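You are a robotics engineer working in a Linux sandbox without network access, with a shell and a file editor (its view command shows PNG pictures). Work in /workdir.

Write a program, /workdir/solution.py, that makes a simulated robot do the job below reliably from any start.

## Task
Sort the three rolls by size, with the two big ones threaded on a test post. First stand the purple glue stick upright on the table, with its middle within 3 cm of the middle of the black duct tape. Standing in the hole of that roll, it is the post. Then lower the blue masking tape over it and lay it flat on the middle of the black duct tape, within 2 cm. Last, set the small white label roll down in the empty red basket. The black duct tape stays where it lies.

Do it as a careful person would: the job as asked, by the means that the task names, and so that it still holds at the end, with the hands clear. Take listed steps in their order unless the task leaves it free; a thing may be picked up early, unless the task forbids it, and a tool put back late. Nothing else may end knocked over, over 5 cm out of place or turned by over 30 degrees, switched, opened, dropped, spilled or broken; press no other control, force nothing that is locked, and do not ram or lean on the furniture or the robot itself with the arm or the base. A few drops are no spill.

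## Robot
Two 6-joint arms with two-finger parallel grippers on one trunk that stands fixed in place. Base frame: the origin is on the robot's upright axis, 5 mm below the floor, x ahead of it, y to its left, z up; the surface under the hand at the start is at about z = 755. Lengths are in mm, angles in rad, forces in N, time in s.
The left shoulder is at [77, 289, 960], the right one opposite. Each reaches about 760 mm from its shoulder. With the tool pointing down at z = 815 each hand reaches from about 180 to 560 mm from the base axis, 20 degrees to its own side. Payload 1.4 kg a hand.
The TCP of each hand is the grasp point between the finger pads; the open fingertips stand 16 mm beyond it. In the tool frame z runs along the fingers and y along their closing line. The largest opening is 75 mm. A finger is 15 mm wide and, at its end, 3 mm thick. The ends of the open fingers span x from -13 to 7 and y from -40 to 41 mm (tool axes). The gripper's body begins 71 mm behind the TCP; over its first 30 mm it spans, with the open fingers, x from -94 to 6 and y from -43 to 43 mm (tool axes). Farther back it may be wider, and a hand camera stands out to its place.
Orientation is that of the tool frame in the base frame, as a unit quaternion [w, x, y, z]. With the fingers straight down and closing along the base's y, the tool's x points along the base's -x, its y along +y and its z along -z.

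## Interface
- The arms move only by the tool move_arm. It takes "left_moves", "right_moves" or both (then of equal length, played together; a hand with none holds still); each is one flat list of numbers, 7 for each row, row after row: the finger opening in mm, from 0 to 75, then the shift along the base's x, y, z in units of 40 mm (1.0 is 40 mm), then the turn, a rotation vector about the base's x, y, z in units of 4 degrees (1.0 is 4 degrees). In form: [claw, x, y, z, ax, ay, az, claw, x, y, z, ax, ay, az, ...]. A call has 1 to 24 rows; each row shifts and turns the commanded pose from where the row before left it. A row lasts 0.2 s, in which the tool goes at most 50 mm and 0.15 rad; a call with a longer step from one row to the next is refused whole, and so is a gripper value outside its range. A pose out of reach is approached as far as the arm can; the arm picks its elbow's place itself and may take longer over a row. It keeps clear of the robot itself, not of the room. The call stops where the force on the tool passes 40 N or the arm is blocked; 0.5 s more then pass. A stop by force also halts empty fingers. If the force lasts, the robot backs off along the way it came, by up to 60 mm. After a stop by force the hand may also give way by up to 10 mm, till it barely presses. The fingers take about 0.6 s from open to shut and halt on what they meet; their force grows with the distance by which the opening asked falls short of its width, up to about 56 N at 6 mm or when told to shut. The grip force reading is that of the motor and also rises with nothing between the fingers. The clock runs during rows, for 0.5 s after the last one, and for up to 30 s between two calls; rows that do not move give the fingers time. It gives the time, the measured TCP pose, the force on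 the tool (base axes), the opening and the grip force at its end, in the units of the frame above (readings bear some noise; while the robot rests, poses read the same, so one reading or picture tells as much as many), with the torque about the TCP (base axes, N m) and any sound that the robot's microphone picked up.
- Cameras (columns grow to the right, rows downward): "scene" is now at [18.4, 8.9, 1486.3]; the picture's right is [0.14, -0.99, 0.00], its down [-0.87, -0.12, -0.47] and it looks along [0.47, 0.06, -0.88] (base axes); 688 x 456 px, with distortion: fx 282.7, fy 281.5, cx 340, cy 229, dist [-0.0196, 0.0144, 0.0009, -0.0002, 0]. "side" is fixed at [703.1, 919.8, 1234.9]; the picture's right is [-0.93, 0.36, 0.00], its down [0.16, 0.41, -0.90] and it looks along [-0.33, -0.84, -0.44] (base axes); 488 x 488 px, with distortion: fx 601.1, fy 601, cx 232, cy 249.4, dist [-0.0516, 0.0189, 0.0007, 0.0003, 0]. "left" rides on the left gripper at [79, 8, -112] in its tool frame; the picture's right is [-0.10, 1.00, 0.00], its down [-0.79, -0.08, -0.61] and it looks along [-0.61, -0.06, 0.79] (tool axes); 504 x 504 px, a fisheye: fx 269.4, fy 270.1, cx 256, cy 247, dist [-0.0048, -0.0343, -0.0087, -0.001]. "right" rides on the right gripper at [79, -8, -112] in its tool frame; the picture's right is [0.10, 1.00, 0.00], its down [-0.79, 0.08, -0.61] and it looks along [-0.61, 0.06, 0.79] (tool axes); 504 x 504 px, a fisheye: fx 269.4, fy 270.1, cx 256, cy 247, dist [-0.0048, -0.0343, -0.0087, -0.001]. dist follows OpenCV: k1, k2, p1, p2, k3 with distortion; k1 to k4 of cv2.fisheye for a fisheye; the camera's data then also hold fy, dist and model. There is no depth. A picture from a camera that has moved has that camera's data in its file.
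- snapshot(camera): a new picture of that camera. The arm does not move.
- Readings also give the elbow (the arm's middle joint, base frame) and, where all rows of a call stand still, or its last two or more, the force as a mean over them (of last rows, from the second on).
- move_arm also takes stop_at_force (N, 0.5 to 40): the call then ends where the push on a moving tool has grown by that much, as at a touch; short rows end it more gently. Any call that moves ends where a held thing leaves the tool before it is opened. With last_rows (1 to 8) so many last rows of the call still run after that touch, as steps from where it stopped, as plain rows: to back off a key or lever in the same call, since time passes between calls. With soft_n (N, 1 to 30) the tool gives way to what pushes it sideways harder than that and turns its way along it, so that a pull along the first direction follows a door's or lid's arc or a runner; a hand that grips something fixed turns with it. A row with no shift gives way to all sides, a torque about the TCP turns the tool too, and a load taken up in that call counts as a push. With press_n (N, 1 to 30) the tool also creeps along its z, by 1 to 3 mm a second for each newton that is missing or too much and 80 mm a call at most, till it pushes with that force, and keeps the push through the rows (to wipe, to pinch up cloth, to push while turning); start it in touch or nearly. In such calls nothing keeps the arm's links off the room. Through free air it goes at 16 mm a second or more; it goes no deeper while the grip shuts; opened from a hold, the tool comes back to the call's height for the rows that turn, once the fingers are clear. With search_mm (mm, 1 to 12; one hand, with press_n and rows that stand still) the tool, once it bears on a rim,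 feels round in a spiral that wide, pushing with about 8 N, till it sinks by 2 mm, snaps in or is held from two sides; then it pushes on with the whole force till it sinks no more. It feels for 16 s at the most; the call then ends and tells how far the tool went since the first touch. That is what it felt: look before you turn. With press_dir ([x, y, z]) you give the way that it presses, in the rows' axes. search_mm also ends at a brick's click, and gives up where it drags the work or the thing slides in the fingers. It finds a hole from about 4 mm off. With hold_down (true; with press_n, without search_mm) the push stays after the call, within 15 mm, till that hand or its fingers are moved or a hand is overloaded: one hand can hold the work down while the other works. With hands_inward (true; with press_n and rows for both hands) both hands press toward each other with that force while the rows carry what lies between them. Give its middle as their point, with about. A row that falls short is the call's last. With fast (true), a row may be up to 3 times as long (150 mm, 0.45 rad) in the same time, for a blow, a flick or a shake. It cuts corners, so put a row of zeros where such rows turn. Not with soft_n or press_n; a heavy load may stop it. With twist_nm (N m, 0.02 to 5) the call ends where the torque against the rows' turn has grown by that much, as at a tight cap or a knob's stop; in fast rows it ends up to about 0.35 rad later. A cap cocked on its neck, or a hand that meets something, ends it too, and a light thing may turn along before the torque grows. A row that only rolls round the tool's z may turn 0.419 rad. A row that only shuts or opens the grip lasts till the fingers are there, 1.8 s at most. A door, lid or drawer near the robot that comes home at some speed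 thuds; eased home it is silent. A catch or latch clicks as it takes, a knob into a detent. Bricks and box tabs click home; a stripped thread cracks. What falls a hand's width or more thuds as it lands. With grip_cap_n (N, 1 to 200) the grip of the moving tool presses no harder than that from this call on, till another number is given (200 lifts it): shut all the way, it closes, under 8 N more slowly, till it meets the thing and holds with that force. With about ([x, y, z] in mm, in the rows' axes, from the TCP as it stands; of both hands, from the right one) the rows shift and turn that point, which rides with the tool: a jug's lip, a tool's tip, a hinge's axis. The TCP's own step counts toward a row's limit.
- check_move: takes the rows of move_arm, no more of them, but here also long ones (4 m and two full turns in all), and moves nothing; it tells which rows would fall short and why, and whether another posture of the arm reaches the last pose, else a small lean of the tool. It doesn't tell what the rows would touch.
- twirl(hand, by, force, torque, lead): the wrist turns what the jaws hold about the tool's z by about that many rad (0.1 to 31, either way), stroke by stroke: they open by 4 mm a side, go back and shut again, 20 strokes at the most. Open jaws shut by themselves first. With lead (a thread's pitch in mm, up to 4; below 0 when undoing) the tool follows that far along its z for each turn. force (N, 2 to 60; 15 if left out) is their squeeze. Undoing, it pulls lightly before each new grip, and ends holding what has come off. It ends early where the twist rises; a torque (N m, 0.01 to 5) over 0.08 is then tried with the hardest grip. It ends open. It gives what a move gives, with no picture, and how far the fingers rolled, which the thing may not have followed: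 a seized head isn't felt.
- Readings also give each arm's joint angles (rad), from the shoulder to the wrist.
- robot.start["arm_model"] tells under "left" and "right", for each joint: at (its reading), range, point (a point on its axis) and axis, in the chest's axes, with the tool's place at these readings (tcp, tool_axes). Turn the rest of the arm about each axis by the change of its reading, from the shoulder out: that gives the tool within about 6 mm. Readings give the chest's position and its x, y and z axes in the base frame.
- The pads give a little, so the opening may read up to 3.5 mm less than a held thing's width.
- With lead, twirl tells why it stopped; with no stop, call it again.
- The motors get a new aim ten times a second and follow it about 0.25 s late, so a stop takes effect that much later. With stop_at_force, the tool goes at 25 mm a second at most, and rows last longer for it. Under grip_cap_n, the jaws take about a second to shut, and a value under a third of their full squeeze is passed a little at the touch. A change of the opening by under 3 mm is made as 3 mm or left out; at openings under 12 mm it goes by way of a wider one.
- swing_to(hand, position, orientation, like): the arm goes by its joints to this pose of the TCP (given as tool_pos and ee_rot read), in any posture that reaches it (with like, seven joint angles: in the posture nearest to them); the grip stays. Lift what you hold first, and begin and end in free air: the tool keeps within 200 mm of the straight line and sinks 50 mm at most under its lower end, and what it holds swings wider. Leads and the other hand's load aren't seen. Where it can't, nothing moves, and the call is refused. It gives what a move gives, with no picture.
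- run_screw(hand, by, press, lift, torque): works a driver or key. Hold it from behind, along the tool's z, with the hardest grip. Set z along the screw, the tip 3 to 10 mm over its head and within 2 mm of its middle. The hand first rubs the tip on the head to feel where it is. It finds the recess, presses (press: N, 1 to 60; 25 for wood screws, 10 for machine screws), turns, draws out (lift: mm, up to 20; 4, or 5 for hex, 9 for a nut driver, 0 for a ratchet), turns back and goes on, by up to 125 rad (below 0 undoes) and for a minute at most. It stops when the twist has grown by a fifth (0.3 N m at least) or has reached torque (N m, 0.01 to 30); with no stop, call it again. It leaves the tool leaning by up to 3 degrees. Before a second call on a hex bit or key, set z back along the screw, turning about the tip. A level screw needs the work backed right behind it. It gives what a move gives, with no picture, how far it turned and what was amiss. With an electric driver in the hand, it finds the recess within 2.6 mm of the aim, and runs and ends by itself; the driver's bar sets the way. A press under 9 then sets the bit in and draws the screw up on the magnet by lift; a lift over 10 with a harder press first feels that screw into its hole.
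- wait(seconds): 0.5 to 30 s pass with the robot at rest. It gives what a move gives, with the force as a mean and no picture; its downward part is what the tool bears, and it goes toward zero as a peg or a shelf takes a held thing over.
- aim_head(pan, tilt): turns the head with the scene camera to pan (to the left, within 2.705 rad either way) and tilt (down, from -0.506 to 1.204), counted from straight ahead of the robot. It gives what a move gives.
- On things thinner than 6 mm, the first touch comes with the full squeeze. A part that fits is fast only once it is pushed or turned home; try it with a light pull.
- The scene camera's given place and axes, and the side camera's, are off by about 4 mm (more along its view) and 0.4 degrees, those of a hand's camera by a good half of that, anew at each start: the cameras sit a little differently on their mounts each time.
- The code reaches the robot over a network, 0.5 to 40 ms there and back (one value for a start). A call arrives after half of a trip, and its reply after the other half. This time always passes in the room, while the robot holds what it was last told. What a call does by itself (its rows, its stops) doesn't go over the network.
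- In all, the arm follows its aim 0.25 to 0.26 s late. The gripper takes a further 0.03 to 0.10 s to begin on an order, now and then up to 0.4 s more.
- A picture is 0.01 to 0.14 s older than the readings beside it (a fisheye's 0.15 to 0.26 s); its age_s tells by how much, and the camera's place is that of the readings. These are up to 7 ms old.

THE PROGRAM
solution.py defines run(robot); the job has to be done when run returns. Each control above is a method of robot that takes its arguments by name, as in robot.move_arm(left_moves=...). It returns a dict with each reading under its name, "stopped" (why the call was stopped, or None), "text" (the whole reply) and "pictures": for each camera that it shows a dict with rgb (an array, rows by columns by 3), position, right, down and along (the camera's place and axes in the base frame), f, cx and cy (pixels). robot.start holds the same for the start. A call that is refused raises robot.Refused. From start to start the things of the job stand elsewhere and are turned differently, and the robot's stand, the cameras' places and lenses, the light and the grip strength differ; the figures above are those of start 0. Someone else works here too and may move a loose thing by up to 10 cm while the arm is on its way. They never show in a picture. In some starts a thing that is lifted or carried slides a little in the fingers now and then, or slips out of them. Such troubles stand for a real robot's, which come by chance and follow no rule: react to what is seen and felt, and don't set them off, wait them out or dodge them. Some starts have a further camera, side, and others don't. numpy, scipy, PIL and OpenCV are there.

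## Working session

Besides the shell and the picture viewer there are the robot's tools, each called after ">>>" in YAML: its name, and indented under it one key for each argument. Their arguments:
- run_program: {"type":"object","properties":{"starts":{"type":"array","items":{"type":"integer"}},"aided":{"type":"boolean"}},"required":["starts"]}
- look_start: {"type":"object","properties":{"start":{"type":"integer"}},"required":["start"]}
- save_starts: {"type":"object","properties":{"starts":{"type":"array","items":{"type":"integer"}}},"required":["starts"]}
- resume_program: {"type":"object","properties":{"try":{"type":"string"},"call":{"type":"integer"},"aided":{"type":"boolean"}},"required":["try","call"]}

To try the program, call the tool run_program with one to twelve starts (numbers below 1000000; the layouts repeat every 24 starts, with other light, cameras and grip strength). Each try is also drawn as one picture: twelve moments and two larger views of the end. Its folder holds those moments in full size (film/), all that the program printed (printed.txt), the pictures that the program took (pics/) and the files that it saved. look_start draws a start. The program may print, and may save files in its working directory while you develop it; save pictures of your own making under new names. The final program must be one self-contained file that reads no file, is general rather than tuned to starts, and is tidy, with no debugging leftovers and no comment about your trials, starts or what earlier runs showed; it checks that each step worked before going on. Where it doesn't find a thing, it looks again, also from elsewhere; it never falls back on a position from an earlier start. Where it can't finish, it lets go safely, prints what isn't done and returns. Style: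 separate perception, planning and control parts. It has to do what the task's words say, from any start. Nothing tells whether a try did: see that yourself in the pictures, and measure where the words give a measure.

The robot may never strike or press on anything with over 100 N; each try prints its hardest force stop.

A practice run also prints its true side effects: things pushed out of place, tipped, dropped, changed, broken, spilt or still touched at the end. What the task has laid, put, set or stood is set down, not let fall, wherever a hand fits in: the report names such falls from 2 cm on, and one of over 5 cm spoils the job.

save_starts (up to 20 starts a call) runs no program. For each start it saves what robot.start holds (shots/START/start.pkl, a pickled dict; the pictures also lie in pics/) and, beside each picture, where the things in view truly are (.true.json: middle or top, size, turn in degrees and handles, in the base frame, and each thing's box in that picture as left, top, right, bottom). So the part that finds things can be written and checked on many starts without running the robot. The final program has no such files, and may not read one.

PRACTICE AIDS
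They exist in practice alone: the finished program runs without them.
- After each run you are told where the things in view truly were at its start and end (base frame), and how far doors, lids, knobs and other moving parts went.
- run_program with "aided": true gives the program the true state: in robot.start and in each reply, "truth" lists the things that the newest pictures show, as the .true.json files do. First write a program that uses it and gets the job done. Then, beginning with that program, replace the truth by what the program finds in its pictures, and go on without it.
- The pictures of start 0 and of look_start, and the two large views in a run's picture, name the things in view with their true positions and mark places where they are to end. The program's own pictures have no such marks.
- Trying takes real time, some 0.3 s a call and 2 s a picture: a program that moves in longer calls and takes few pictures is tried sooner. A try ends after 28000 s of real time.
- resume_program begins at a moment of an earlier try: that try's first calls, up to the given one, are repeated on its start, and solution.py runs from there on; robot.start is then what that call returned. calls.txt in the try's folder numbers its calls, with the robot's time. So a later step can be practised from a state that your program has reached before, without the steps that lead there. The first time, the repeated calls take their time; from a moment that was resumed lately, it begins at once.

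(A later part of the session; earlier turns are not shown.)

```bash
cd /workdir/dev && cat src/40_control.py src/50_job.py src/90_dev.py build.sh ed.py
```

```text
# ======================================================================================
# Control: move one arm, work its fingers, take pictures with its camera
# ======================================================================================

class Arm:
    ROW_SHIFT, ROW_TURN, ROWS_PER_CALL = 40.0, 4 * DEG, 24      # the units and the limit of move_arm

    def __init__(self, robot, side):
        self.robot, self.side, self.reply = robot, side, robot.start
        self.kinematics = Kinematics(np.add(robot.start["arm_model"][side]["point"][0],
                                            robot.start["chest position"]))
        self.claw = min(self.width, 75.0)
        self.load = None        # the held thing, in the tool frame
        outward = np.sign(self.kinematics.foot[1])
        self.rest = Pose(np.array([250, 450 * outward, 990]), turn(20 * DEG * outward * UP) @ FINGERS_DOWN)
        self.stated_mount, self.mount = self.calibrate(Picture(robot.start["pictures"][side]))

    def calibrate(self, picture):
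        """The camera's pose in the tool frame, as stated and as the sight of the fingers shows it."""
        picture.eye = self.pose.inverse() @ picture.eye
        fingers = fit_outline(picture, Body(Hand(self.width), Pose(np.zeros(3))), 2.5, 0.15 * DEG, reach=7)
        return picture.eye, fingers.body.pose.inverse() @ picture.eye if fingers.quality > 0.5 else picture.eye

    @property
    def width(self):
        return self.reply[self.side + "_grip_width"]

    @property
    def force(self):
        return np.array(self.reply[self.side + "_force"], float)

    @property
    def pose(self):
        R = Rotation.from_quat(np.roll(self.reply[self.side + "_ee_rot"], -1)).as_matrix()
        return self.kinematics.leaned(Pose(np.array(self.reply[self.side + "_tool_pos"], float), R))

    def parts(self):
        """Points on each convex part of the whole arm."""
        joints = (self.kinematics.foot + Kinematics.SHOULDER_HEIGHT * UP, self.reply[self.side + "_elbow"],
                  self.pose.to_base(Kinematics.WRIST - Kinematics.WRIST_LINK * UP))
        ball = 50 * unit(box_points((-1, -1, -1), (1, 1, 1), 1.5))
        links = [np.vstack([ball + start, ball + end]) for start, end in zip(joints, joints[1:])]
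        return links + [self.pose.to_base(part) for part in Hand(self.width).parts()]

    def take_picture(self):
        """A picture from the hand's camera, and the tool's pose at that moment."""
        picture = Picture(self.robot.snapshot(camera=self.side)["pictures"][self.side], close=True)
        tool = self.kinematics.leaned(picture.eye @ self.stated_mount.inverse())
        picture.eye = tool @ self.mount
        picture.block_plate()
        for part in Hand(self.width).parts()[:-2]:
            picture.block(tool.to_base(part))
        return picture, tool

    def send(self, steps, **options):
        """Play rows, given as a shift and a rotation vector each."""
        rows = [[self.claw, *(step[:3] / self.ROW_SHIFT), *(step[3:] / self.ROW_TURN)] for step in steps]
        for first in range(0, len(rows), self.ROWS_PER_CALL):
            moves = np.ravel(rows[first:first + self.ROWS_PER_CALL]).tolist()
            self.reply = self.robot.move_arm(**{self.side + "_moves": moves}, **options)
            if self.load and self.width < 0.4 * HANDLING[self.load.shape].width:
                lost, self.load = self.load, None
                raise Setback(f"the {lost.shape.name} slipped out of the fingers")
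            if self.reply["stopped"]:
                raise Setback(f"the {self.side} arm was stopped: {self.reply['stopped']}")

    def follow(self, way, pace):
        """Make the motion of a way, at about pace mm a row, starting and ending gently."""
        steps = np.hstack([np.diff(way.p, axis=0), turn_vector(way.R[1:] @ np.swapaxes(way.R[:-1], 1, 2))])
        sizes = np.maximum(np.linalg.norm(steps[:, :3], axis=1), 280 * np.linalg.norm(steps[:, 3:], axis=1))
        progress, made = np.cumsum([0, *sizes + 1e-6]), np.cumsum([np.zeros(6), *steps], axis=0)
        speeds = np.ones(int(progress[-1] / pace) + 1)
        if len(speeds) > 1:
            speeds = np.r_[0.4, speeds, 0.4]
        marks = np.cumsum([0, *speeds]) / speeds.sum() * progress[-1]
        self.send(np.diff([np.interp(marks, progress, column) for column in made.T]).T)

    def move(self, target, pace=14):
        self.follow(self.pose.line_to(target, 50), pace)

    def settle(self, target, tolerance):
        """Go straight to a pose, then make up for what friction leaves short."""
        self.move(target)
        lag = 0.0
        for _ in range(5):
            before = self.pose.p
            miss = target.p - before
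            miss[2] -= np.clip(miss[2], 0, 3)       # turning back up would only stir the joints' friction
            if length(miss * (1, 1, 0.5)) < tolerance:
                return
            self.move(Pose(before + 0.7 * miss, target.R))
            lag = max(0.0, lag - 0.7 * miss[2] - (before[2] - self.pose.p[2]))
            if lag > 15 and self.pose.p[2] - target.p[2] > 6 and self.force[2] > 6:
                self.move(self.pose.shifted(30 * UP))
                raise Setback(f"something is under the {self.side} hand")

    def touch_down(self, target):
        """Lower the load in small steps toward the target, until something bears it."""
        step, lag = 2.5, 0.0
        while self.pose.p[2] > target.p[2] - 12:
            before = self.pose.p[2]
            aside = np.clip(0.6 * (target.p - self.pose.p), -1.5, 1.5) * (1, 1, 0)
            self.move(self.pose.shifted(aside - step * UP))
            lag = max(0.0, lag + 0.8 * step - (before - self.pose.p[2]))
            early = self.pose.p[2] - target.p[2]
            if lag > np.clip(2 + early, 2.5, 9):
                if early > 11:
                    self.move(self.pose.shifted(30 * UP))
                    raise Setback(f"something is under the {self.load.shape.name}")
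                return

    def set_fingers(self, opening, **options):
        self.claw = opening
        self.send(np.zeros((3, 6)), **options)

    def grip(self, body):
        handling = HANDLING[body.shape]
        self.set_fingers(0, grip_cap_n=handling.squeeze)
        if abs(self.width - handling.width) > 7:
            self.set_fingers(handling.opening)
            raise Setback(f"the fingers did not close on the {body.shape.name} as they should")
        self.load = body.carried(self.pose.inverse())

    def release(self):
        """Open the fingers; return where the load is left."""
        body, self.load = self.load.carried(self.pose), None
        self.set_fingers(HANDLING[body.shape].release)
        return body


# ======================================================================================
# The job
# ======================================================================================

def off_middle(world, shape):
    return world.things[shape].pose.offset_from(world.things[DUCT].pose)[0]


def post_stands(world):
    if not {STICK, DUCT} <= world.things.keys():
        return False
    stick = world.things[STICK]
    threaded = MASKING in world.things and off_middle(world, MASKING) < 20
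    return (is_upright(stick) and abs(stick.foot - world.table) < 20
            and off_middle(world, STICK) < (27 if threaded else 16))


def tape_is_threaded(world):
    if not {MASKING, DUCT} <= world.things.keys():
        return False
    tape = world.things[MASKING]
    return is_upright(tape) and abs(tape.foot - world.things[DUCT].top) < 15 and off_middle(world, MASKING) < 16


def label_is_in_basket(world):
    if not {LABEL, BASKET} <= world.things.keys():
        return False
    label, basket = world.things[LABEL], world.things[BASKET]
    return BASKET.beyond_floor(basket.pose.to_local(label.pose.p)) < -10 and label.foot < world.table + 30


@dataclass(frozen=True)
class Step:
    words: str
    shape: object           # what is moved
    marks: tuple            # what its goal depends on
    goal: object            # world -> Goal
    is_done: object         # world -> bool


STEPS = (
    Step("stand the glue stick in the duct tape", STICK, (DUCT,), post_goal, post_stands),
    Step("lay the masking tape over the post", MASKING, (DUCT, STICK), stack_goal, tape_is_threaded),
    Step("set the label roll in the basket", LABEL, (BASKET,), basket_goal, label_is_in_basket),
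)


def set_aside(shape):
    return Step(f"set the {shape.name} on a free place", shape, (),
                lambda world: free_goal(world, shape), lambda world: False)


class Job:
    ATTEMPTS = 16

    def __init__(self, robot):
        self.robot = robot
        self.arms = [Arm(robot, side) for side in ("left", "right")]
        self.world = World()

    def look(self, arm, wanted, sought=()):
        """Bring the world, the arm's lean and its load up to date with its camera; return what was seen."""
        picture, tool = arm.take_picture()
        if arm.load:
            fit = fit_held(picture, arm.load, tool, self.world.without(arm.load.shape))
            arm.load = fit.body.carried(tool.inverse()) if fit else arm.load
        fits, gone = self.world.find(picture, wanted, sought, [arm.load.carried(tool)] if arm.load else [])
        twist = arm.kinematics.learn_lean(tool, *measure_lean(fits.values()))
        self.world.update(arm.side, {shape: replace(fit, body=Body(shape, fit.body.pose.turned(twist, tool.p)))
                                     for shape, fit in fits.items()}, wanted[0] if wanted else None)
        return fits.keys(), gone

    def survey(self):
        """Move the arms out of the way and look the table over with the head's camera."""
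        for arm in self.arms:
            if length(arm.pose.p - arm.rest.p) > 30:
                self.travel(arm, arm.rest)
        self.glance(THINGS)

    def glance(self, wanted):
        picture = Picture(self.robot.snapshot(camera="scene")["pictures"]["scene"])
        picture.block_plate()
        for part in chain(*(arm.parts() for arm in self.arms)):
            picture.block(part)
        fits, gone = self.world.find(picture, wanted, wanted, [arm.load.carried(arm.pose) for arm in self.arms if arm.load])
        self.world.update("scene", fits)
        for shape in gone:
            self.world.things.pop(shape, None)
        return fits.keys(), gone

    def seek(self, shapes):
        """Look for missing things with the hands' cameras, from several places over the table."""
        views = product(self.arms, ((-0.9, 330), (-0.35, 440), (0.3, 400), (0, 260), (1.0, 300)))
        for arm, (bearing, reach) in views:
            missing = set(shapes) - self.world.things.keys()
            if missing and not arm.load:
                bearing *= np.sign(arm.kinematics.foot[1])
                position = arm.kinematics.foot + reach * heading(bearing) + (self.world.table + 190) * UP
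                self.travel(arm, Pose(position, turn(bearing * UP) @ turn(-12 * DEG * LEFT) @ FINGERS_DOWN))
                self.look(arm, tuple(missing), missing)
        missing = [shape.name for shape in shapes if shape not in self.world.things]
        if missing:
            raise Setback("not found: " + ", ".join(missing))

    def travel(self, arm, target):
        """Take an arm to a pose, clear of everything and with the other arm at rest."""
        for other in self.arms:
            if other is not arm and target is not arm.rest and length(other.pose.p - other.rest.p) > 30:
                self.travel(other, other.rest)
        way = plan_way(arm.kinematics, self.world, arm.pose, target, arm.width, arm.load)
        arm.follow(way, 22 if arm.load else 34)

    def line_up(self, arm, plan, wanted, stages, is_needless=lambda: False):
        """Come down over a planned pose in stages of (height, tolerance), looking and planning anew at each.

        plan(previous) gives the pose and its cost; the first of the wanted things has to be seen.
        Return the pose, or None if a look shows that the step is needless.
        """
        def replan(previous):
            pose, cost = plan(previous)
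            if not np.isfinite(cost):
                raise Setback("there is no room or reach for the hand")
            return pose

        target, stage, tries = replan(None), 0, 0
        for _ in range(14):
            height, tolerance = stages[stage]
            distance, angle = arm.pose.offset_from(target)
            if stage == 0 and (distance > 25 or angle > 12 * DEG):
                self.travel(arm, target.shifted(height * UP))
            arm.settle(target.shifted(height * UP), min(0.7 * tolerance, 6))
            seen, gone = self.glance(wanted) if wanted == (BASKET,) else self.look(arm, wanted)
            if wanted == (BASKET,) and not gone:
                self.look(arm, wanted)
            elif wanted and (wanted[0] in gone or stage == 0 and wanted[0] not in seen):
                arm.move(arm.pose.shifted((stages[0][0] - height) * UP))
                raise Setback(f"the {wanted[0].name} is not where it was")
            if is_needless():
                return None
            target = replan(target)
            distance, angle = arm.pose.offset_from(target)
            if distance < tolerance * (1 + 0.3 * tries) and angle < (2 + tolerance / 3 + tries) * DEG:
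                stage, tries = stage + 1, 0
                if stage == len(stages):
                    return target
            elif stage > 0 and (distance > 14 or angle > 12 * DEG):
                arm.move(arm.pose.shifted((stages[0][0] - height) * UP))
                stage, tries = 0, 0
            else:
                tries += 1
        raise Setback("the hand could not be lined up")

    def pick(self, arm, grasp, step):
        """Take the step's thing and lift it a little, unless a close look shows that it is already in place."""
        world, shape, handling = self.world, step.shape, HANDLING[step.shape]
        clear = world.things[shape].top - plan_pick(arm.kinematics, world, shape, grasp)[0].p[2] + 27
        arm.claw = handling.opening
        stages = (VIEW_RISE, 20), (clear, handling.precision), (0, 4)
        if self.line_up(arm, lambda previous: plan_pick(arm.kinematics, world, shape, grasp, previous),
                        (shape, *step.marks), stages, lambda: step.is_done(world)) is None:
            return
        body = world.things[shape]
        if shape.reversible and (arm.pose @ grasp.tool(shape).inverse()).axis @ body.pose.axis < 0:
            body = Body(shape, Pose.along(body.pose.p, -body.pose.axis))
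        arm.grip(body)
        del world.things[shape]
        arm.follow(plan_lift(world, arm.load, arm.pose, 40), 12)
        self.look(arm, step.marks)

    def place(self, arm, step):
        """Stand the arm's load at the step's goal, let go, draw back and look at the result."""
        world, shape = self.world, arm.load.shape
        rise = step.goal(world).rise
        target = self.line_up(
            arm, lambda previous: plan_place(arm.kinematics, world, arm.load, step.goal(world), previous),
            step.marks, ((rise, 10), (12, 7)) if shape is LABEL else ((rise, 7), (12, 3.5)))
        arm.touch_down(target)
        world.things[shape] = at_rest(arm.release())
        arm.move(arm.pose.shifted(min(rise, VIEW_RISE) * UP), pace=12)
        self.look(arm, (shape, *step.marks))

    def carry_out(self, step):
        world = self.world
        holder = next((arm for arm in self.arms if arm.load), None)
        if holder is None:
            self.seek((step.shape, *step.marks))
            if step.shape is STICK and MASKING in world.things and world.things[MASKING].top > world.table + 45 \
                    and off_middle(world, MASKING) < 100:
                step = set_aside(MASKING)
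            choice = plan_transfer(self.arms, world, step.shape, step.goal(world))
            if choice is None:
                step = set_aside(step.shape)
                choice = plan_transfer(self.arms, world, step.shape, step.goal(world))
            if choice is None:
                raise Setback(f"no hand can take the {step.shape.name}")
            holder = choice[0]
            self.pick(*choice, step)
        if holder.load:
            self.seek(step.marks)
            if holder.load.shape is not step.shape or not np.isfinite(
                    plan_place(holder.kinematics, world, holder.load, step.goal(world))[1]):
                step = set_aside(holder.load.shape)
            self.place(holder, step)

    def undone(self):
        return [step for step in STEPS if not step.is_done(self.world)]

    def run(self):
        self.robot.aim_head(pan=0.0, tilt=1.0)
        for _ in range(self.ATTEMPTS):
            try:
                self.survey()
                if not self.undone():
                    print("The job is done.")
                    return
                self.carry_out(self.undone()[0])
            except (Setback, self.robot.Refused) as trouble:
                print(f"Setback: {trouble}.")
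        print("Not done: " + "; ".join(step.words for step in self.undone()) + ".")


def run(robot):
    Job(robot).run()


# ---------------- development logging (not part of the final program) ----------------
import pickle, time, traceback, sys
np.set_printoptions(precision=1, suppress=True, linewidth=220)
_LOG = []; _LAST = {}; _TRACE = []; _MOVES = []
import builtins
def print(*a):
    text = ' '.join(str(x) for x in a); _TRACE.append(text)
    if text.startswith(('Setback', 'CRASH', 'Not done', 'The job', 'calls')): builtins.print(text)
_NAMES = {'glue stick': STICK, 'masking tape': MASKING, 'duct tape': DUCT, 'spare label roll': LABEL, 'spare basket': BASKET}
def _b(b): return (b.shape.name, b.pose.p, b.pose.R)
def _v(v): return '[' + ' '.join('%.1f' % x for x in v) + ']'
class _Robot:
    def __init__(s, r): s.r = r; s.start = r.start; s.Refused = r.Refused; s.n = 0
    def __getattr__(s, name):
        def call(**k):
            out = getattr(s.r, name)(**k); s.n += 1; _LAST['n'] = s.n
            if name == 'snapshot': _LAST['pic'] = out['pictures'][k['camera']]; _LAST['truth'] = out.get('truth'); _LAST['cam'] = k['camera']
            if name == 'move_arm': _MOVES.append((s.n, k, {a: b for a, b in out.items() if a not in ('pictures', 'text', 'truth')}))
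            for key in out:
                if 'reach' in key or 'sound' in key: print('      !!', s.n, key, str(out[key])[:200])
            return out
        return call
_find = World.find
def _wfind(self, picture, wanted, sought, held):
    t = time.process_time(); before = [_b(b) for b in self.things.values()]
    fits, gone = _find(self, picture, wanted, sought, held)
    _LOG.append(dict(n=_LAST['n'], cam=_LAST['cam'], pic=_LAST['pic'], truth=_LAST['truth'], eye=(picture.eye.p, picture.eye.R), sight=cv2.imencode('.png', picture.sight.clip(0, 60000).astype(np.uint16))[1], table=self.table, before=before,
                     wanted=[s.name for s in wanted], sought=[s.name for s in sought], held=[_b(b) for b in held], fits=[(*_b(f.body), f.quality, f.share) for f in fits.values()], heldin=_LAST.pop('heldin', None)))
    T = {_NAMES[t['name']]: t for t in _LAST['truth'] or [] if t['name'] in _NAMES and 'centre' in t}
    print('  look %d call %d %s table %.1f %.1fs' % (len(_LOG) - 1, _LAST['n'], _LAST['cam'], self.table, time.process_time() - t), 'GONE ' + str([s.name for s in gone]) if gone else '', 'UNSEEN ' + str([s.name for s in wanted if s not in fits]) if any(s not in fits for s in wanted) else '')
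    for s, b, f in [(s, f.body, f) for s, f in fits.items()] + [(b.shape, b, _LAST.get('hf')) for b in held]:
        print('      %-6s' % s.name[:6], _v(b.pose.p), 'ax', _v(b.pose.axis[:2] / DEG), 'q%.2f s%.2f' % (f.quality, f.share) if f else 'NOFIT', '' if s in fits else 'held', ('true', T[s]['centre'], T[s]['tilt']) if s in T else '')
    return fits, gone
World.find = _wfind
_fh = fit_held
def fit_held(picture, load, tool, others):
    _LAST['heldin'] = (_b(load), tool.p, tool.R)
    f = _LAST['hf'] = _fh(picture, load, tool, others)
    if f: b = f.body.carried(tool.inverse()); print('   in hand', _v(b.pose.p), _v(b.pose.axis / DEG), 'change %.1f mm %.1f deg' % (length(b.pose.p - load.pose.p), angle_between(b.pose.axis, load.pose.axis) / DEG))
    return f
_follow = Arm.follow
def _wfollow(self, way, pace):
    try: _follow(self, way, pace)
    finally: print('    %s %-10s call %d to' % (self.side[0], sys._getframe(2).f_code.co_name, _LAST['n']), _v(way[-1].p), 'by', _v(way[-1].p - way[0].p), 'err', _v(self.pose.p - way[-1].p), _v(turn_vector(self.pose.R @ way[-1].R.T) / DEG), 'F', self.reply[self.side + '_force'], 'w', self.width, 'lean', _v(self.kinematics.lean[:2] / DEG))
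Arm.follow = _wfollow
def _tell(cls, name, text):
    old = getattr(cls, name)
    def new(self, *a, **k):
        print(name.upper(), text(self, *a)); return old(self, *a, **k)
    setattr(cls, name, new)
_tell(Job, 'pick', lambda s, arm, g, step: (arm.side, g, step.words))
_tell(Job, 'place', lambda s, arm, step: (arm.side, step.words, arm.width, arm.reply[arm.side + '_grasp_force']))
_tell(Arm, 'release', lambda s: s.side); _tell(Arm, 'grip', lambda s, b: s.side)
def run(robot):
    try:
        _MOVES.append((0, {}, {a: b for a, b in robot.start.items() if a not in ('pictures', 'text', 'truth')}))
        job = Job(_Robot(robot))
        for a in job.arms: print('mount', a.side, _v(a.mount.p - a.stated_mount.p))
        globals().get('_before', lambda j: None)(job)
        job.run()
    except Exception: print('CRASH', traceback.format_exc())
    finally:
        print('calls', _LAST.get('n'), 'looks', len(_LOG), 'cpu %.0f' % time.process_time()); pickle.dump(_LOG, open('log.pkl', 'wb')); pickle.dump(_MOVES, open('moves.pkl', 'wb')); open('trace.txt', 'w').write('\n'.join(_TRACE) + '\n')
#!/bin/bash
# concatenate the parts; "dev" also appends the logging tail
cd /workdir/dev; cat src/[0-8]*.py > sol.py
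if [ "$1" = dev ]; then cat sol.py src/90_dev.py $2 > ../solution.py; elif [ "$1" = final ]; then cp sol.py ../solution.py; fi
def ed(f,*pairs):
    p='/workdir/dev/src/'+[x for x in __import__('os').listdir('/workdir/dev/src') if x.startswith(f)][0]; s=open(p).read()
    for a,b in zip(pairs[::2],pairs[1::2]):
        assert s.count(a)==1,(f,s.count(a),a)
        s=s.replace(a,b)
    open(p,'w').write(s)
```

```bash
cd /workdir/dev && sed -n 345,360p src/00_head.py; cat sumr.py tr.sh logs.py refind.py t6.py util.py; ls ../runs | tail -12; ls ../runs/009_start25; cat ../runs/009_start25/printed.txt
```

```text
    def surface(self):
        return np.unique(np.vstack(self.parts()), axis=0)

    def outline(self, eye, spacing):
        """The edges of the fingers as the hand's own camera sees them."""
        edges = (((6.5, 3.2, 11), (6.5, 7.5, -12.9), (0, 1, 0)),
                 ((6.5, 7.5, -12.9), (6.5, 21.3, -46), (0, 1, 0)),
                 ((-7.4, -0.4, 11), (-42.7, 1.7, -28), (0, -1, 0)),
                 ((6.5, 0.3, 14), (6.5, 2.3, 14), (0, 0, 1)))
        return Outline([(BLACK, (line(start, end, spacing) + (0, self.opening / 2, 0)) * mirror, out * mirror)
                        for mirror in np.array([(1, 1, 1), (1, -1, 1)]) for start, end, out in edges])


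ARM_FOOT = Cylinder("foot of an arm", 55, 0, 150)
PLATE = np.array([(-100.0, -480.0, 797.0), (165.0, 480.0, 859.0)])     # corners of the plate that bears the arms

import sys,glob,re
for a in sys.argv[1:]:
    lo,hi=(a.split('-')*2)[:2] if '-' not in a else a.split('-')
    for n in range(int(lo),int(hi)+1):
        for d in sorted(glob.glob('/workdir/runs/%03d_*'%n),key=lambda d:(len(d),d)):
            out=[]
            for l in open(d+'/trace.txt'):
                if l.startswith('PICK'): m=re.search(r"'(\w)\w+', Grasp\(pitch=(-?\d+).*'(.*)'",l); out.append('%s%s:%s%s'%(m[1],m[2],m[3].split()[2][:4],'(aside)'*('free' in m[3])))
                elif l.startswith('GRIP'): out.append('G')
                elif l.startswith('RELEASE'): out.append('R')
                elif l.startswith(('Setback','CRASH','Not done','The job','calls')): out.append('<'+l.strip()[:130]+'>')
                elif 'GONE' in l: out.append('look%s:'%l.split()[1]+re.search(r"GONE \[.*?\]",l)[0])
                elif '!!' in l: out.append(l.strip()[:40])
                elif 'NOFIT' in l: out.append('NOFIT')
                elif 'in hand' in l:
                    m=re.search(r'change ([\d.]+) mm ([\d.]+)',l)
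                    if float(m[1])>4 or float(m[2])>5: out.append('slid(%s,%s)'%(m[1],m[2]))
            import itertools
            print(d.split('/')[-1],*[k+('x%d'%n if n>1 else '') for k,n in ((k,len(list(g))) for k,g in itertools.groupby(out))])
#!/bin/bash
# tr.sh run start firstlook lastlook
awk -v a=$3 -v b=$4 '/^  look /{n=$2} n>=a && n<=b' /workdir/runs/$(printf %03d $1)_start$2/trace.txt | sed -e "s/('true', /T/; s/\.0,/,/g; s/\.0\]/]/g; s/ lean .*//; s/  */ /g; s/, wall.*pad=([^)]*))//" | cut -c1-170
from viz import *
import glob,sys
SH={s.name:s for s in THINGS}
def body(t): return Body(SH[t[0]],Pose(t[1],t[2]))
def rundir(n):
    n=str(n).split('.'); return sorted(glob.glob('/workdir/runs/%03d_%s'%(int(n[0]),'start'+n[1] if len(n)>1 else '*')))[0]
def load(n): return pickle.load(open(rundir(n)+'/log.pkl','rb'))
def picture(e):
    p=Picture(e['pic'],close=e['cam']!='scene'); p.eye=Pose(*e['eye'])
    p.sight=cv2.imdecode(e['sight'],-1).astype(float) if 'sight' in e else np.where(np.unpackbits(e['blocked'])[:p.sight.size].reshape(p.sight.shape),150,1e5)
    return p
def world(e):
    w=World(); w.table=e['table']; w.things={SH[t[0]]:body(t) for t in e['before']}; return w
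def crop(p,bodies,centre,mm,out=400,text=''):
    k=max(1,int(np.ceil(out/(mm*p.scale(centre))))); im=draw(p,bodies,k); u=((p.project(centre)+.5)*k).astype(int)
    h=int(mm*p.scale(centre)*k/2); im=cv2.copyMakeBorder(im,h,h,h,h,0); u=u.clip(0,[im.shape[1]-2*h,im.shape[0]-2*h])
    im=cv2.resize(im[u[1]:u[1]+2*h,u[0]:u[0]+2*h],(out,out),interpolation=cv2.INTER_AREA); cv2.putText(im,text,(4,14),0,.45,(255,255,0),1); return im
if __name__=='__main__':
    # logs.py run:look[:thing[:mm]] ...
    ims=[]; C={}
    for a in sys.argv[1:]:
        a=a.split(':'); L=C.setdefault(a[0],None) or load(a[0]); C[a[0]]=L; e=L[int(a[1])]; p=picture(e); B=[body(t) for t in e['fits']+e['held']]
        if len(a)>2:
            c=[t[1] for t in e['fits']+e['held']+e['before'] if t[0].startswith(a[2])][0]
            ims.append(crop(p,B,c,float(a[3]) if len(a)>3 else 170,text=':'.join(a)))
        else: ims.append(draw(p,B,1,text=':'.join(a)))
    sheet(ims,4 if len(ims)>3 and max(i.shape[1] for i in ims)<450 else min(3,len(ims)),'a.png')
from logs import *
import time
def show(run,i,e,verbose=True):
    p=picture(e); w=world(e); t=time.time(); fits,gone=w.find(p,[SH[n] for n in e['wanted']],[SH[n] for n in e.get('sought',e['wanted'] if e['cam']=='scene' else [])],[body(t) for t in e['held']]); T=true_bodies(e['truth'] or [])
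    print(f'{run}:{i}',e['cam'][:2],' | '.join('%s %s t%.0f q%.0f s%.0f'%(s.name[:2],(f.body.pose.p-(T[s].pose.p if s in T else 0)).round().astype(int),f.body.pose.tilt/DEG,100*f.quality,100*f.share) for s,f in fits.items()),[s.name for s in gone] or '','%.1fs'%(time.time()-t))
if __name__=='__main__':
  for a in sys.argv[1:]:
    a=a.split(':'); L=load(a[0])
    for i in ([int(x) for x in a[1].split(',')] if len(a)>1 else range(len(L))): show(a[0],i,L[i])
from viz import *
from kin import quat
import time
from types import SimpleNamespace as NS
def arms(): return [NS(side=h,kinematics=Kinematics(np.array([60,y,0.]))) for h,y in (('left',300),('right',-300))]
def world(s):
    T=truth(s); w=World(); w.things=true_bodies(T); w.table=T['duct tape']['foot_top_z'][0]
    b=T.get('spare basket') or {'centre':T.get('basket floor',{'top':[650,200]})['top'],'yaw':T.get('basket floor',{'yaw':0})['yaw']}
    w.things[BASKET]=Body(BASKET,Pose(np.array([*b['centre'][:2],w.table+55]),turn(UP*b['yaw']*DEG))); return w
def report(A,w,sh,goal):
    t=time.time(); r=plan_transfer(A,w,sh,goal)
    if not r: return ' | NONE'+' '*36
    a,g=r; k=a.kinematics; p,c1=plan_pick(k,w,sh,g); load=Body(sh,g.tool(sh).inverse()); q,c2=plan_place(k,w,load,goal)
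    gap=lambda t,o,r: room(w,sh,t.shifted(line(0*UP,r*UP,5)).to_base((lambda h:h[h[:,2]<=0])(Hand(o).surface())).reshape(1,-1,3)).min()
    lift=plan_lift(w,load,p,35); way=plan_way(k,w,lift[-1],q.shifted(goal.rise*UP),HANDLING[sh].width,load)
    wg=room(w,sh,way.to_base(np.vstack([Hand(HANDLING[sh].width).surface(),load.pose.to_base(sh.surface())])).reshape(1,-1,3)).min()
    return ' | %s p%3d %2d r%4.0f%5.0f c%.1f %.1f g%2.0f %2.0f %2.0f d%2.0f %.1fs'%(a.side[0],g.pitch,g.level,k.joints(p)[5]/DEG,k.joints(q)[5]/DEG,c1,c2,gap(p,HANDLING[sh].opening,75),gap(q,HANDLING[sh].release,goal.rise),wg,length((lift[-1].p-p.p)[:2]),time.time()-t)
if __name__=='__main__':
  A=arms(); d=start(0)
  for a in A:
    t=Pose(np.array(d[a.side+'_tool_pos']),quat(d[a.side+'_ee_rot'])); j=a.kinematics.joints(t); print(np.round(j,3).tolist(),d[a.side+'_joint angles'],a.kinematics.tool(j).p-t.p)
  j=np.array([.3,.4,1.2,.9,.5,-1.]); print(A[0].kinematics.joints(A[0].kinematics.tool(j)),len(Hand(50).surface()))
  for s in range(20):
    w=world(s); out='%2d'%s
    out+=report(A,w,STICK,post_goal(w)); w.things[STICK]=Body(STICK,Pose(post_goal(w).spots[0]+48.5*UP))
    out+=report(A,w,MASKING,stack_goal(w)); w.things[MASKING]=Body(MASKING,Pose(stack_goal(w).spots[0]+12.5*UP))
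    out+=report(A,w,LABEL,basket_goal(w)); print(out)
import json,glob,pickle,numpy as np,cv2
def truth(s):
    T={}
    for f in glob.glob(f'/workdir/shots/{s}/pics/*.true.json'):
        for t in json.load(open(f))['things']:
            n=t['name']
            if n=='spare basket' and 'top' in t: n='basket floor'
            T[n]=t
    return T
def start(s): return pickle.load(open(f'/workdir/shots/{s}/start.pkl','rb'))
def sheet(ims,cols,path):
    h=max(i.shape[0] for i in ims); w=max(i.shape[1] for i in ims)
    rows=(len(ims)+cols-1)//cols
    S=np.zeros((rows*h,cols*w,3),np.uint8)
    for k,i in enumerate(ims):
        S[k//cols*h:k//cols*h+i.shape[0],k%cols*w:k%cols*w+i.shape[1]]=i
    cv2.imwrite(path,S[...,::-1])
008_start16
008_start17
008_start6
008_start7
008_start8
008_start9
009_start18
009_start19
009_start24
009_start25
009_start26
009_start7
calls.txt
film
film.png
log.pkl
moves.pkl
pics
printed.txt
solution.py
trace.txt
Setback: the masking tape slipped out of the fingers.
Setback: no hand can take the masking tape.
Setback: no hand can take the masking tape.
Setback: no hand can take the masking tape.
Setback: no hand can take the masking tape.
Setback: no hand can take the masking tape.
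Setback: no hand can take the masking tape.
Setback: no hand can take the masking tape.
Setback: no hand can take the masking tape.
Setback: no hand can take the masking tape.
Setback: no hand can take the masking tape.
Setback: no hand can take the masking tape.
Setback: no hand can take the masking tape.
Setback: no hand can take the masking tape.
Setback: no hand can take the masking tape.
Not done: lay the masking tape over the post; set the label roll in the basket.
calls 70 looks 30 cpu 14
```

```bash
cd /workdir/dev && sed -n 60,190p ../runs/009_start25/trace.txt | cut -c1-200
```

```text
    r touch_down call 32 to [447.5 -136.9 817.7] by [1.0 0.7 -2.5] err [0.2 -0.5 0.6] [0.0 -0.1 -0.1] F [-1.8, -0.2, -0.4] w 24.1 lean [-2.6 -3.7]
    r touch_down call 33 to [448.0 -136.9 815.8] by [0.3 0.5 -2.5] err [0.8 0.2 0.7] [0.0 -0.2 -0.0] F [-5.0, -2.7, 1.5] w 24.1 lean [-2.6 -3.7]
    r touch_down call 34 to [448.5 -136.6 814.0] by [-0.3 0.1 -2.5] err [1.6 0.6 2.3] [0.1 -0.2 0.0] F [-4.4, -1.9, 2.7] w 24.1 lean [-2.6 -3.7]
    r touch_down call 35 to [449.0 -136.3 813.8] by [-1.1 -0.3 -2.5] err [3.0 1.4 2.3] [0.3 -0.4 0.1] F [-0.5, -1.2, 2.2] w 24.1 lean [-2.6 -3.7]
RELEASE right
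    r place      call 37 to [452.1 -135.0 891.2] by [0.0 0.0 75.0] err [-1.6 -1.1 -14.1] [-0.6 1.2 -0.1] F [1.7, 0.0, -3.2] w 48.3 lean [-2.6 -3.7]
  look 9 call 38 right table 749.0 0.1s  
      glue s [456.5 -134.7 797.7] ax [-0.4 0.1] q0.82 s1.00  ('true', [456.0, -128.0, 795.0], 0)
      duct t [449.9 -135.8 774.3] ax [0.1 0.2] q0.99 s0.88  ('true', [451.0, -129.0, 777.0], 0)
    r survey     call 39 to [250.0 -450.0 990.0] by [-200.5 -313.9 112.9] err [2.0 2.5 5.3] [-1.3 1.0 -0.6] F [2.6, -1.2, 0.6] w 48.3 lean [-2.6 -3.8]
  look 10 call 40 scene table 750.2 0.1s  
      basket [685.2 241.1 806.8] ax [0.0 -0.1] q0.92 s1.00  
      maskin [290.7 -118.3 763.6] ax [-0.1 0.0] q1.00 s1.00  ('true', [290.0, -114.0, 765.0], 0)
      label  [289.6 276.1 778.3] ax [-0.0 -0.1] q0.93 s1.00  ('true', [288.0, 279.0, 781.0], 0)
      glue s [457.4 -132.0 798.7] ax [0.0 -0.0] q0.78 s1.00  ('true', [456.0, -128.0, 795.0], 0)
      duct t [451.7 -133.2 774.6] ax [-0.1 0.0] q0.96 s0.95  ('true', [451.0, -129.0, 777.0], 0)
PICK ('right', Grasp(pitch=10, level=18.5, wall=1, cost=0.125, pad=(-3.0, 0.0, 4.0)), 'lay the masking tape over the post')
    r line_up    call 41 to [243.7 -122.0 848.0] by [-8.3 325.5 -147.3] err [1.4 -0.2 5.7] [-1.7 -1.2 0.3] F [0.6, -0.3, 3.0] w 45.2 lean [-2.6 -3.8]
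    r settle     call 42 to [243.7 -122.0 848.0] by [-1.4 0.2 -5.7] err [-0.8 -0.0 -1.2] [-0.5 -0.1 0.4] F [2.4, 3.9, 1.4] w 45.2 lean [-2.6 -3.8]
  look 11 call 43 right table 750.2 0.4s  UNSEEN ['glue stick']
      maskin [289.9 -133.0 761.4] ax [0.4 0.5] q0.99 s0.99  ('true', [290.0, -114.0, 765.0], 0)
      duct t [449.5 -155.8 771.7] ax [0.1 1.1] q0.98 s0.44  ('true', [451.0, -129.0, 777.0], 0)
    r line_up    call 44 to [243.8 -123.6 845.8] by [0.9 -1.6 -1.0] err [-3.3 1.1 -2.0] [1.4 1.0 0.5] F [3.7, 3.8, 0.0] w 45.2 lean [-2.3 -4.3]
    r settle     call 45 to [243.8 -123.6 845.8] by [3.3 -1.1 2.0] err [0.3 -2.5 -2.1] [0.2 -0.1 -0.2] F [-1.6, -0.9, -2.9] w 45.2 lean [-2.3 -4.3]
  look 12 call 46 right table 748.8 0.1s  
      maskin [289.7 -130.6 763.2] ax [0.1 -0.0] q0.99 s0.95  ('true', [290.0, -114.0, 765.0], 0)
      glue s [455.0 -152.5 797.9] ax [2.8 1.6] q0.86 s0.77  ('true', [456.0, -128.0, 795.0], 0)
      duct t [449.9 -153.0 773.4] ax [-0.0 0.4] q0.99 s0.76  ('true', [451.0, -129.0, 777.0], 0)
    r settle     call 47 to [243.5 -121.7 802.7] by [-0.6 4.4 -41.0] err [2.6 2.2 5.4] [0.9 -0.7 -0.3] F [0.2, -0.3, 3.1] w 45.2 lean [-2.3 -4.4]
    r settle     call 48 to [244.3 -121.1 804.3] by [-1.8 -1.6 -3.8] err [-1.9 -2.2 -2.5] [-0.6 0.5 -0.4] F [-1.5, -1.6, 0.7] w 45.2 lean [-2.3 -4.4]
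  look 13 call 49 right table 750.3 0.2s  
      maskin [287.7 -131.0 761.0] ax [0.4 0.2] q1.00 s0.90  ('true', [290.0, -114.0, 765.0], 0)
      glue s [454.8 -151.8 795.7] ax [-0.5 1.0] q0.96 s0.26  ('true', [456.0, -128.0, 795.0], 0)
      duct t [447.9 -152.9 770.8] ax [0.3 0.6] q0.99 s0.57  ('true', [451.0, -129.0, 777.0], 0)
    r settle     call 50 to [241.6 -122.2 770.6] by [-0.8 1.1 -31.2] err [1.1 1.5 2.3] [0.1 -0.2 0.1] F [1.2, 0.5, 1.6] w 45.2 lean [-2.3 -4.9]
  look 14 call 51 right table 748.4 0.1s  
      maskin [289.6 -129.6 763.2] ax [-0.3 -0.4] q0.99 s0.85  ('true', [290.0, -114.0, 765.0], 0)
      glue s [454.3 -150.2 796.7] ax [-0.0 0.1] q1.00 s0.02  ('true', [456.0, -128.0, 795.0], 0)
      duct t [449.3 -151.8 775.2] ax [-0.5 0.1] q0.99 s0.43  ('true', [451.0, -129.0, 777.0], 0)
GRIP right
    r new        call 53 to [243.2 -120.6 811.4] by [0.0 0.0 38.5] err [-5.4 -4.7 -8.0] [-0.9 1.0 -0.1] F [0.2, 0.1, -3.2] w 18.7 lean [-2.3 -4.5]
   in hand [-3.1 -46.2 10.5] [-9.8 -0.1 -56.5] change 1.9 mm 0.2 deg
  look 15 call 54 right table 750.5 0.4s  
      glue s [467.8 -147.7 794.9] ax [-0.4 1.7] q0.83 s0.21  ('true', [456.0, -128.0, 795.0], 0)
      duct t [449.7 -151.8 775.0] ax [-0.2 0.1] q0.99 s0.56  ('true', [451.0, -129.0, 777.0], 0)
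      maskin [283.9 -132.3 793.2] ax [0.9 1.0] q0.95 s0.86 held ('true', [285.0, -117.0, 794.0], 1)
PLACE ('right', 'lay the masking tape over the post', 18.7, 59.1)
    r line_up    call 55 to [406.0 -143.0 897.7] by [168.2 -17.7 94.3] err [1.8 4.8 5.7] [-1.0 -1.6 0.1] F [0.5, -0.6, -0.5] w 0.0 lean [-2.1 -4.5]
Setback: the masking tape slipped out of the fingers.
    r survey     call 56 to [250.0 -450.0 990.0] by [-157.8 -311.8 86.6] err [3.3 -1.0 -1.6] [0.7 -3.0 -0.0] F [2.4, -1.1, 1.5] w 0.0 lean [-2.1 -4.5]
  look 16 call 57 scene table 750.5 0.7s  
      basket [684.8 240.9 807.1] ax [0.0 -0.1] q0.91 s1.00  
      maskin [477.0 -152.5 763.3] ax [-0.0 0.0] q0.81 s0.40  ('true', [442.0, -141.0, 813.0], 0)
      label  [289.6 276.1 778.5] ax [-0.0 -0.1] q0.95 s1.00  ('true', [288.0, 279.0, 781.0], 0)
      glue s [458.0 -131.4 798.9] ax [0.0 0.0] q0.73 s0.93  ('true', [456.0, -128.0, 795.0], 0)
      duct t [451.5 -133.2 774.3] ax [0.0 0.0] q0.55 s0.95  ('true', [451.0, -129.0, 777.0], 0)
Setback: no hand can take the masking tape.
  look 17 call 58 scene table 750.5 0.6s  
      basket [684.8 241.1 807.0] ax [-0.0 -0.1] q0.89 s1.00  
      maskin [474.7 -160.0 763.1] ax [-0.0 0.0] q0.93 s0.54  ('true', [442.0, -141.0, 813.0], 0)
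      label  [289.6 276.0 778.4] ax [-0.0 -0.1] q0.98 s1.00  ('true', [288.0, 279.0, 781.0], 0)
      glue s [457.7 -130.8 799.0] ax [0.0 0.0] q0.79 s0.91  ('true', [456.0, -128.0, 795.0], 0)
      duct t [451.6 -133.1 774.4] ax [-0.0 0.0] q0.50 s0.94  ('true', [451.0, -129.0, 777.0], 0)
Setback: no hand can take the masking tape.
  look 18 call 59 scene table 750.5 0.6s  
      basket [685.0 240.9 806.9] ax [-0.0 -0.1] q0.90 s1.00  
      maskin [473.7 -160.3 763.1] ax [-0.0 0.0] q0.87 s0.50  ('true', [442.0, -141.0, 813.0], 0)
      label  [289.7 276.0 778.4] ax [-0.0 -0.1] q0.98 s1.00  ('true', [288.0, 279.0, 781.0], 0)
      glue s [457.5 -131.3 799.0] ax [0.0 0.0] q0.75 s0.91  ('true', [456.0, -128.0, 795.0], 0)
      duct t [452.0 -133.2 774.4] ax [0.0 0.0] q0.52 s0.93  ('true', [451.0, -129.0, 777.0], 0)
Setback: no hand can take the masking tape.
  look 19 call 60 scene table 750.5 0.6s  
      basket [684.6 241.0 807.0] ax [-0.0 -0.1] q0.90 s1.00  
      maskin [473.8 -160.3 763.1] ax [-0.1 0.0] q0.90 s0.50  ('true', [442.0, -141.0, 813.0], 0)
      label  [289.7 276.1 778.4] ax [-0.1 -0.1] q0.95 s1.00  ('true', [288.0, 279.0, 781.0], 0)
      glue s [457.5 -131.6 799.0] ax [0.0 0.0] q0.71 s0.91  ('true', [456.0, -128.0, 795.0], 0)
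      duct t [451.7 -133.2 774.5] ax [0.0 0.0] q0.54 s0.94  ('true', [451.0, -129.0, 777.0], 0)
Setback: no hand can take the masking tape.
  look 20 call 61 scene table 750.5 0.6s  
      basket [685.0 241.0 806.9] ax [-0.0 -0.1] q0.91 s1.00  
      maskin [473.7 -160.4 763.1] ax [-0.1 0.0] q0.89 s0.50  ('true', [442.0, -141.0, 813.0], 0)
      label  [289.6 276.0 778.5] ax [-0.0 -0.1] q0.95 s1.00  ('true', [288.0, 279.0, 781.0], 0)
      glue s [457.6 -131.5 799.0] ax [0.0 0.0] q0.78 s0.91  ('true', [456.0, -128.0, 795.0], 0)
      duct t [451.6 -133.3 774.5] ax [-0.0 0.0] q0.51 s0.94  ('true', [451.0, -129.0, 777.0], 0)
Setback: no hand can take the masking tape.
  look 21 call 62 scene table 750.5 0.6s  
      basket [684.6 240.9 807.1] ax [-0.0 -0.1] q0.91 s1.00  
      maskin [473.8 -160.4 763.1] ax [-0.0 0.0] q0.87 s0.50  ('true', [442.0, -141.0, 813.0], 0)
      label  [289.6 276.0 778.5] ax [-0.0 -0.1] q0.95 s1.00  ('true', [288.0, 279.0, 781.0], 0)
      glue s [457.7 -131.1 799.0] ax [0.0 0.0] q0.76 s0.91  ('true', [456.0, -128.0, 795.0], 0)
      duct t [451.7 -133.2 774.5] ax [-0.0 0.0] q0.54 s0.94  ('true', [451.0, -129.0, 777.0], 0)
Setback: no hand can take the masking tape.
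  look 22 call 63 scene table 750.5 0.5s  
      basket [684.8 241.0 806.9] ax [-0.0 -0.1] q0.90 s1.00  
      maskin [473.8 -160.4 763.1] ax [-0.1 0.0] q0.90 s0.50  ('true', [442.0, -141.0, 813.0], 0)
      label  [289.6 276.0 778.5] ax [-0.0 -0.1] q0.95 s1.00  ('true', [288.0, 279.0, 781.0], 0)
      glue s [457.8 -131.4 799.0] ax [0.0 0.0] q0.75 s0.91  ('true', [456.0, -128.0, 795.0], 0)
      duct t [451.7 -133.2 774.5] ax [-0.0 0.0] q0.54 s0.94  ('true', [451.0, -129.0, 777.0], 0)
Setback: no hand can take the masking tape.
  look 23 call 64 scene table 750.5 0.6s  
      basket [684.7 241.1 806.9] ax [-0.0 -0.1] q0.89 s1.00  
      maskin [473.8 -160.3 763.1] ax [-0.0 0.0] q0.87 s0.50  ('true', [442.0, -141.0, 813.0], 0)
      label  [289.6 276.0 778.4] ax [-0.0 -0.1] q0.95 s1.00  ('true', [288.0, 279.0, 781.0], 0)
      glue s [457.8 -130.9 798.9] ax [0.0 0.0] q0.75 s0.91  ('true', [456.0, -128.0, 795.0], 0)
      duct t [451.6 -133.1 774.5] ax [-0.0 0.0] q0.52 s0.94  ('true', [451.0, -129.0, 777.0], 0)
Setback: no hand can take the masking tape.
  look 24 call 65 scene table 750.5 0.5s  
      basket [684.7 241.0 807.0] ax [-0.0 -0.1] q0.90 s1.00  
      maskin [473.8 -160.4 763.1] ax [-0.1 0.0] q0.87 s0.50  ('true', [442.0, -141.0, 813.0], 0)
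      label  [289.6 276.0 778.4] ax [-0.0 -0.1] q0.95 s1.00  ('true', [288.0, 279.0, 781.0], 0)
      glue s [457.5 -131.3 798.9] ax [0.0 0.0] q0.75 s0.91  ('true', [456.0, -128.0, 795.0], 0)
      duct t [451.5 -133.4 774.6] ax [-0.0 0.0] q0.50 s0.94  ('true', [451.0, -129.0, 777.0], 0)
Setback: no hand can take the masking tape.
  look 25 call 66 scene table 750.5 0.5s  
      basket [684.8 241.0 807.0] ax [-0.0 -0.1] q0.90 s1.00  
      maskin [473.8 -160.4 763.1] ax [-0.0 0.0] q0.87 s0.50  ('true', [442.0, -141.0, 813.0], 0)
      label  [289.7 276.1 778.4] ax [-0.1 -0.1] q0.98 s1.00  ('true', [288.0, 279.0, 781.0], 0)
      glue s [457.5 -131.4 799.0] ax [0.0 0.0] q0.74 s0.91  ('true', [456.0, -128.0, 795.0], 0)
      duct t [451.5 -133.1 774.4] ax [-0.0 0.0] q0.50 s0.94  ('true', [451.0, -129.0, 777.0], 0)
Setback: no hand can take the masking tape.
  look 26 call 67 scene table 750.5 0.5s  
      basket [684.8 241.0 807.0] ax [-0.0 -0.1] q0.90 s1.00  
      maskin [473.8 -160.4 763.1] ax [-0.1 0.0] q0.84 s0.52  ('true', [442.0, -141.0, 813.0], 0)
      label  [289.6 276.0 778.4] ax [-0.0 -0.1] q0.95 s1.00  ('true', [288.0, 279.0, 781.0], 0)
      glue s [457.7 -131.6 799.0] ax [0.0 0.0] q0.75 s0.91  ('true', [456.0, -128.0, 795.0], 0)
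      duct t [451.5 -133.3 774.5] ax [-0.0 0.0] q0.52 s0.94  ('true', [451.0, -129.0, 777.0], 0)
Setback: no hand can take the masking tape.
  look 27 call 68 scene table 750.5 0.5s  
      basket [684.7 240.9 807.0] ax [0.0 -0.1] q0.91 s1.00  
      maskin [473.9 -160.4 763.1] ax [-0.1 0.0] q0.89 s0.50  ('true', [442.0, -141.0, 813.0], 0)
      label  [289.6 276.0 778.4] ax [-0.0 -0.1] q0.98 s1.00  ('true', [288.0, 279.0, 781.0], 0)
```

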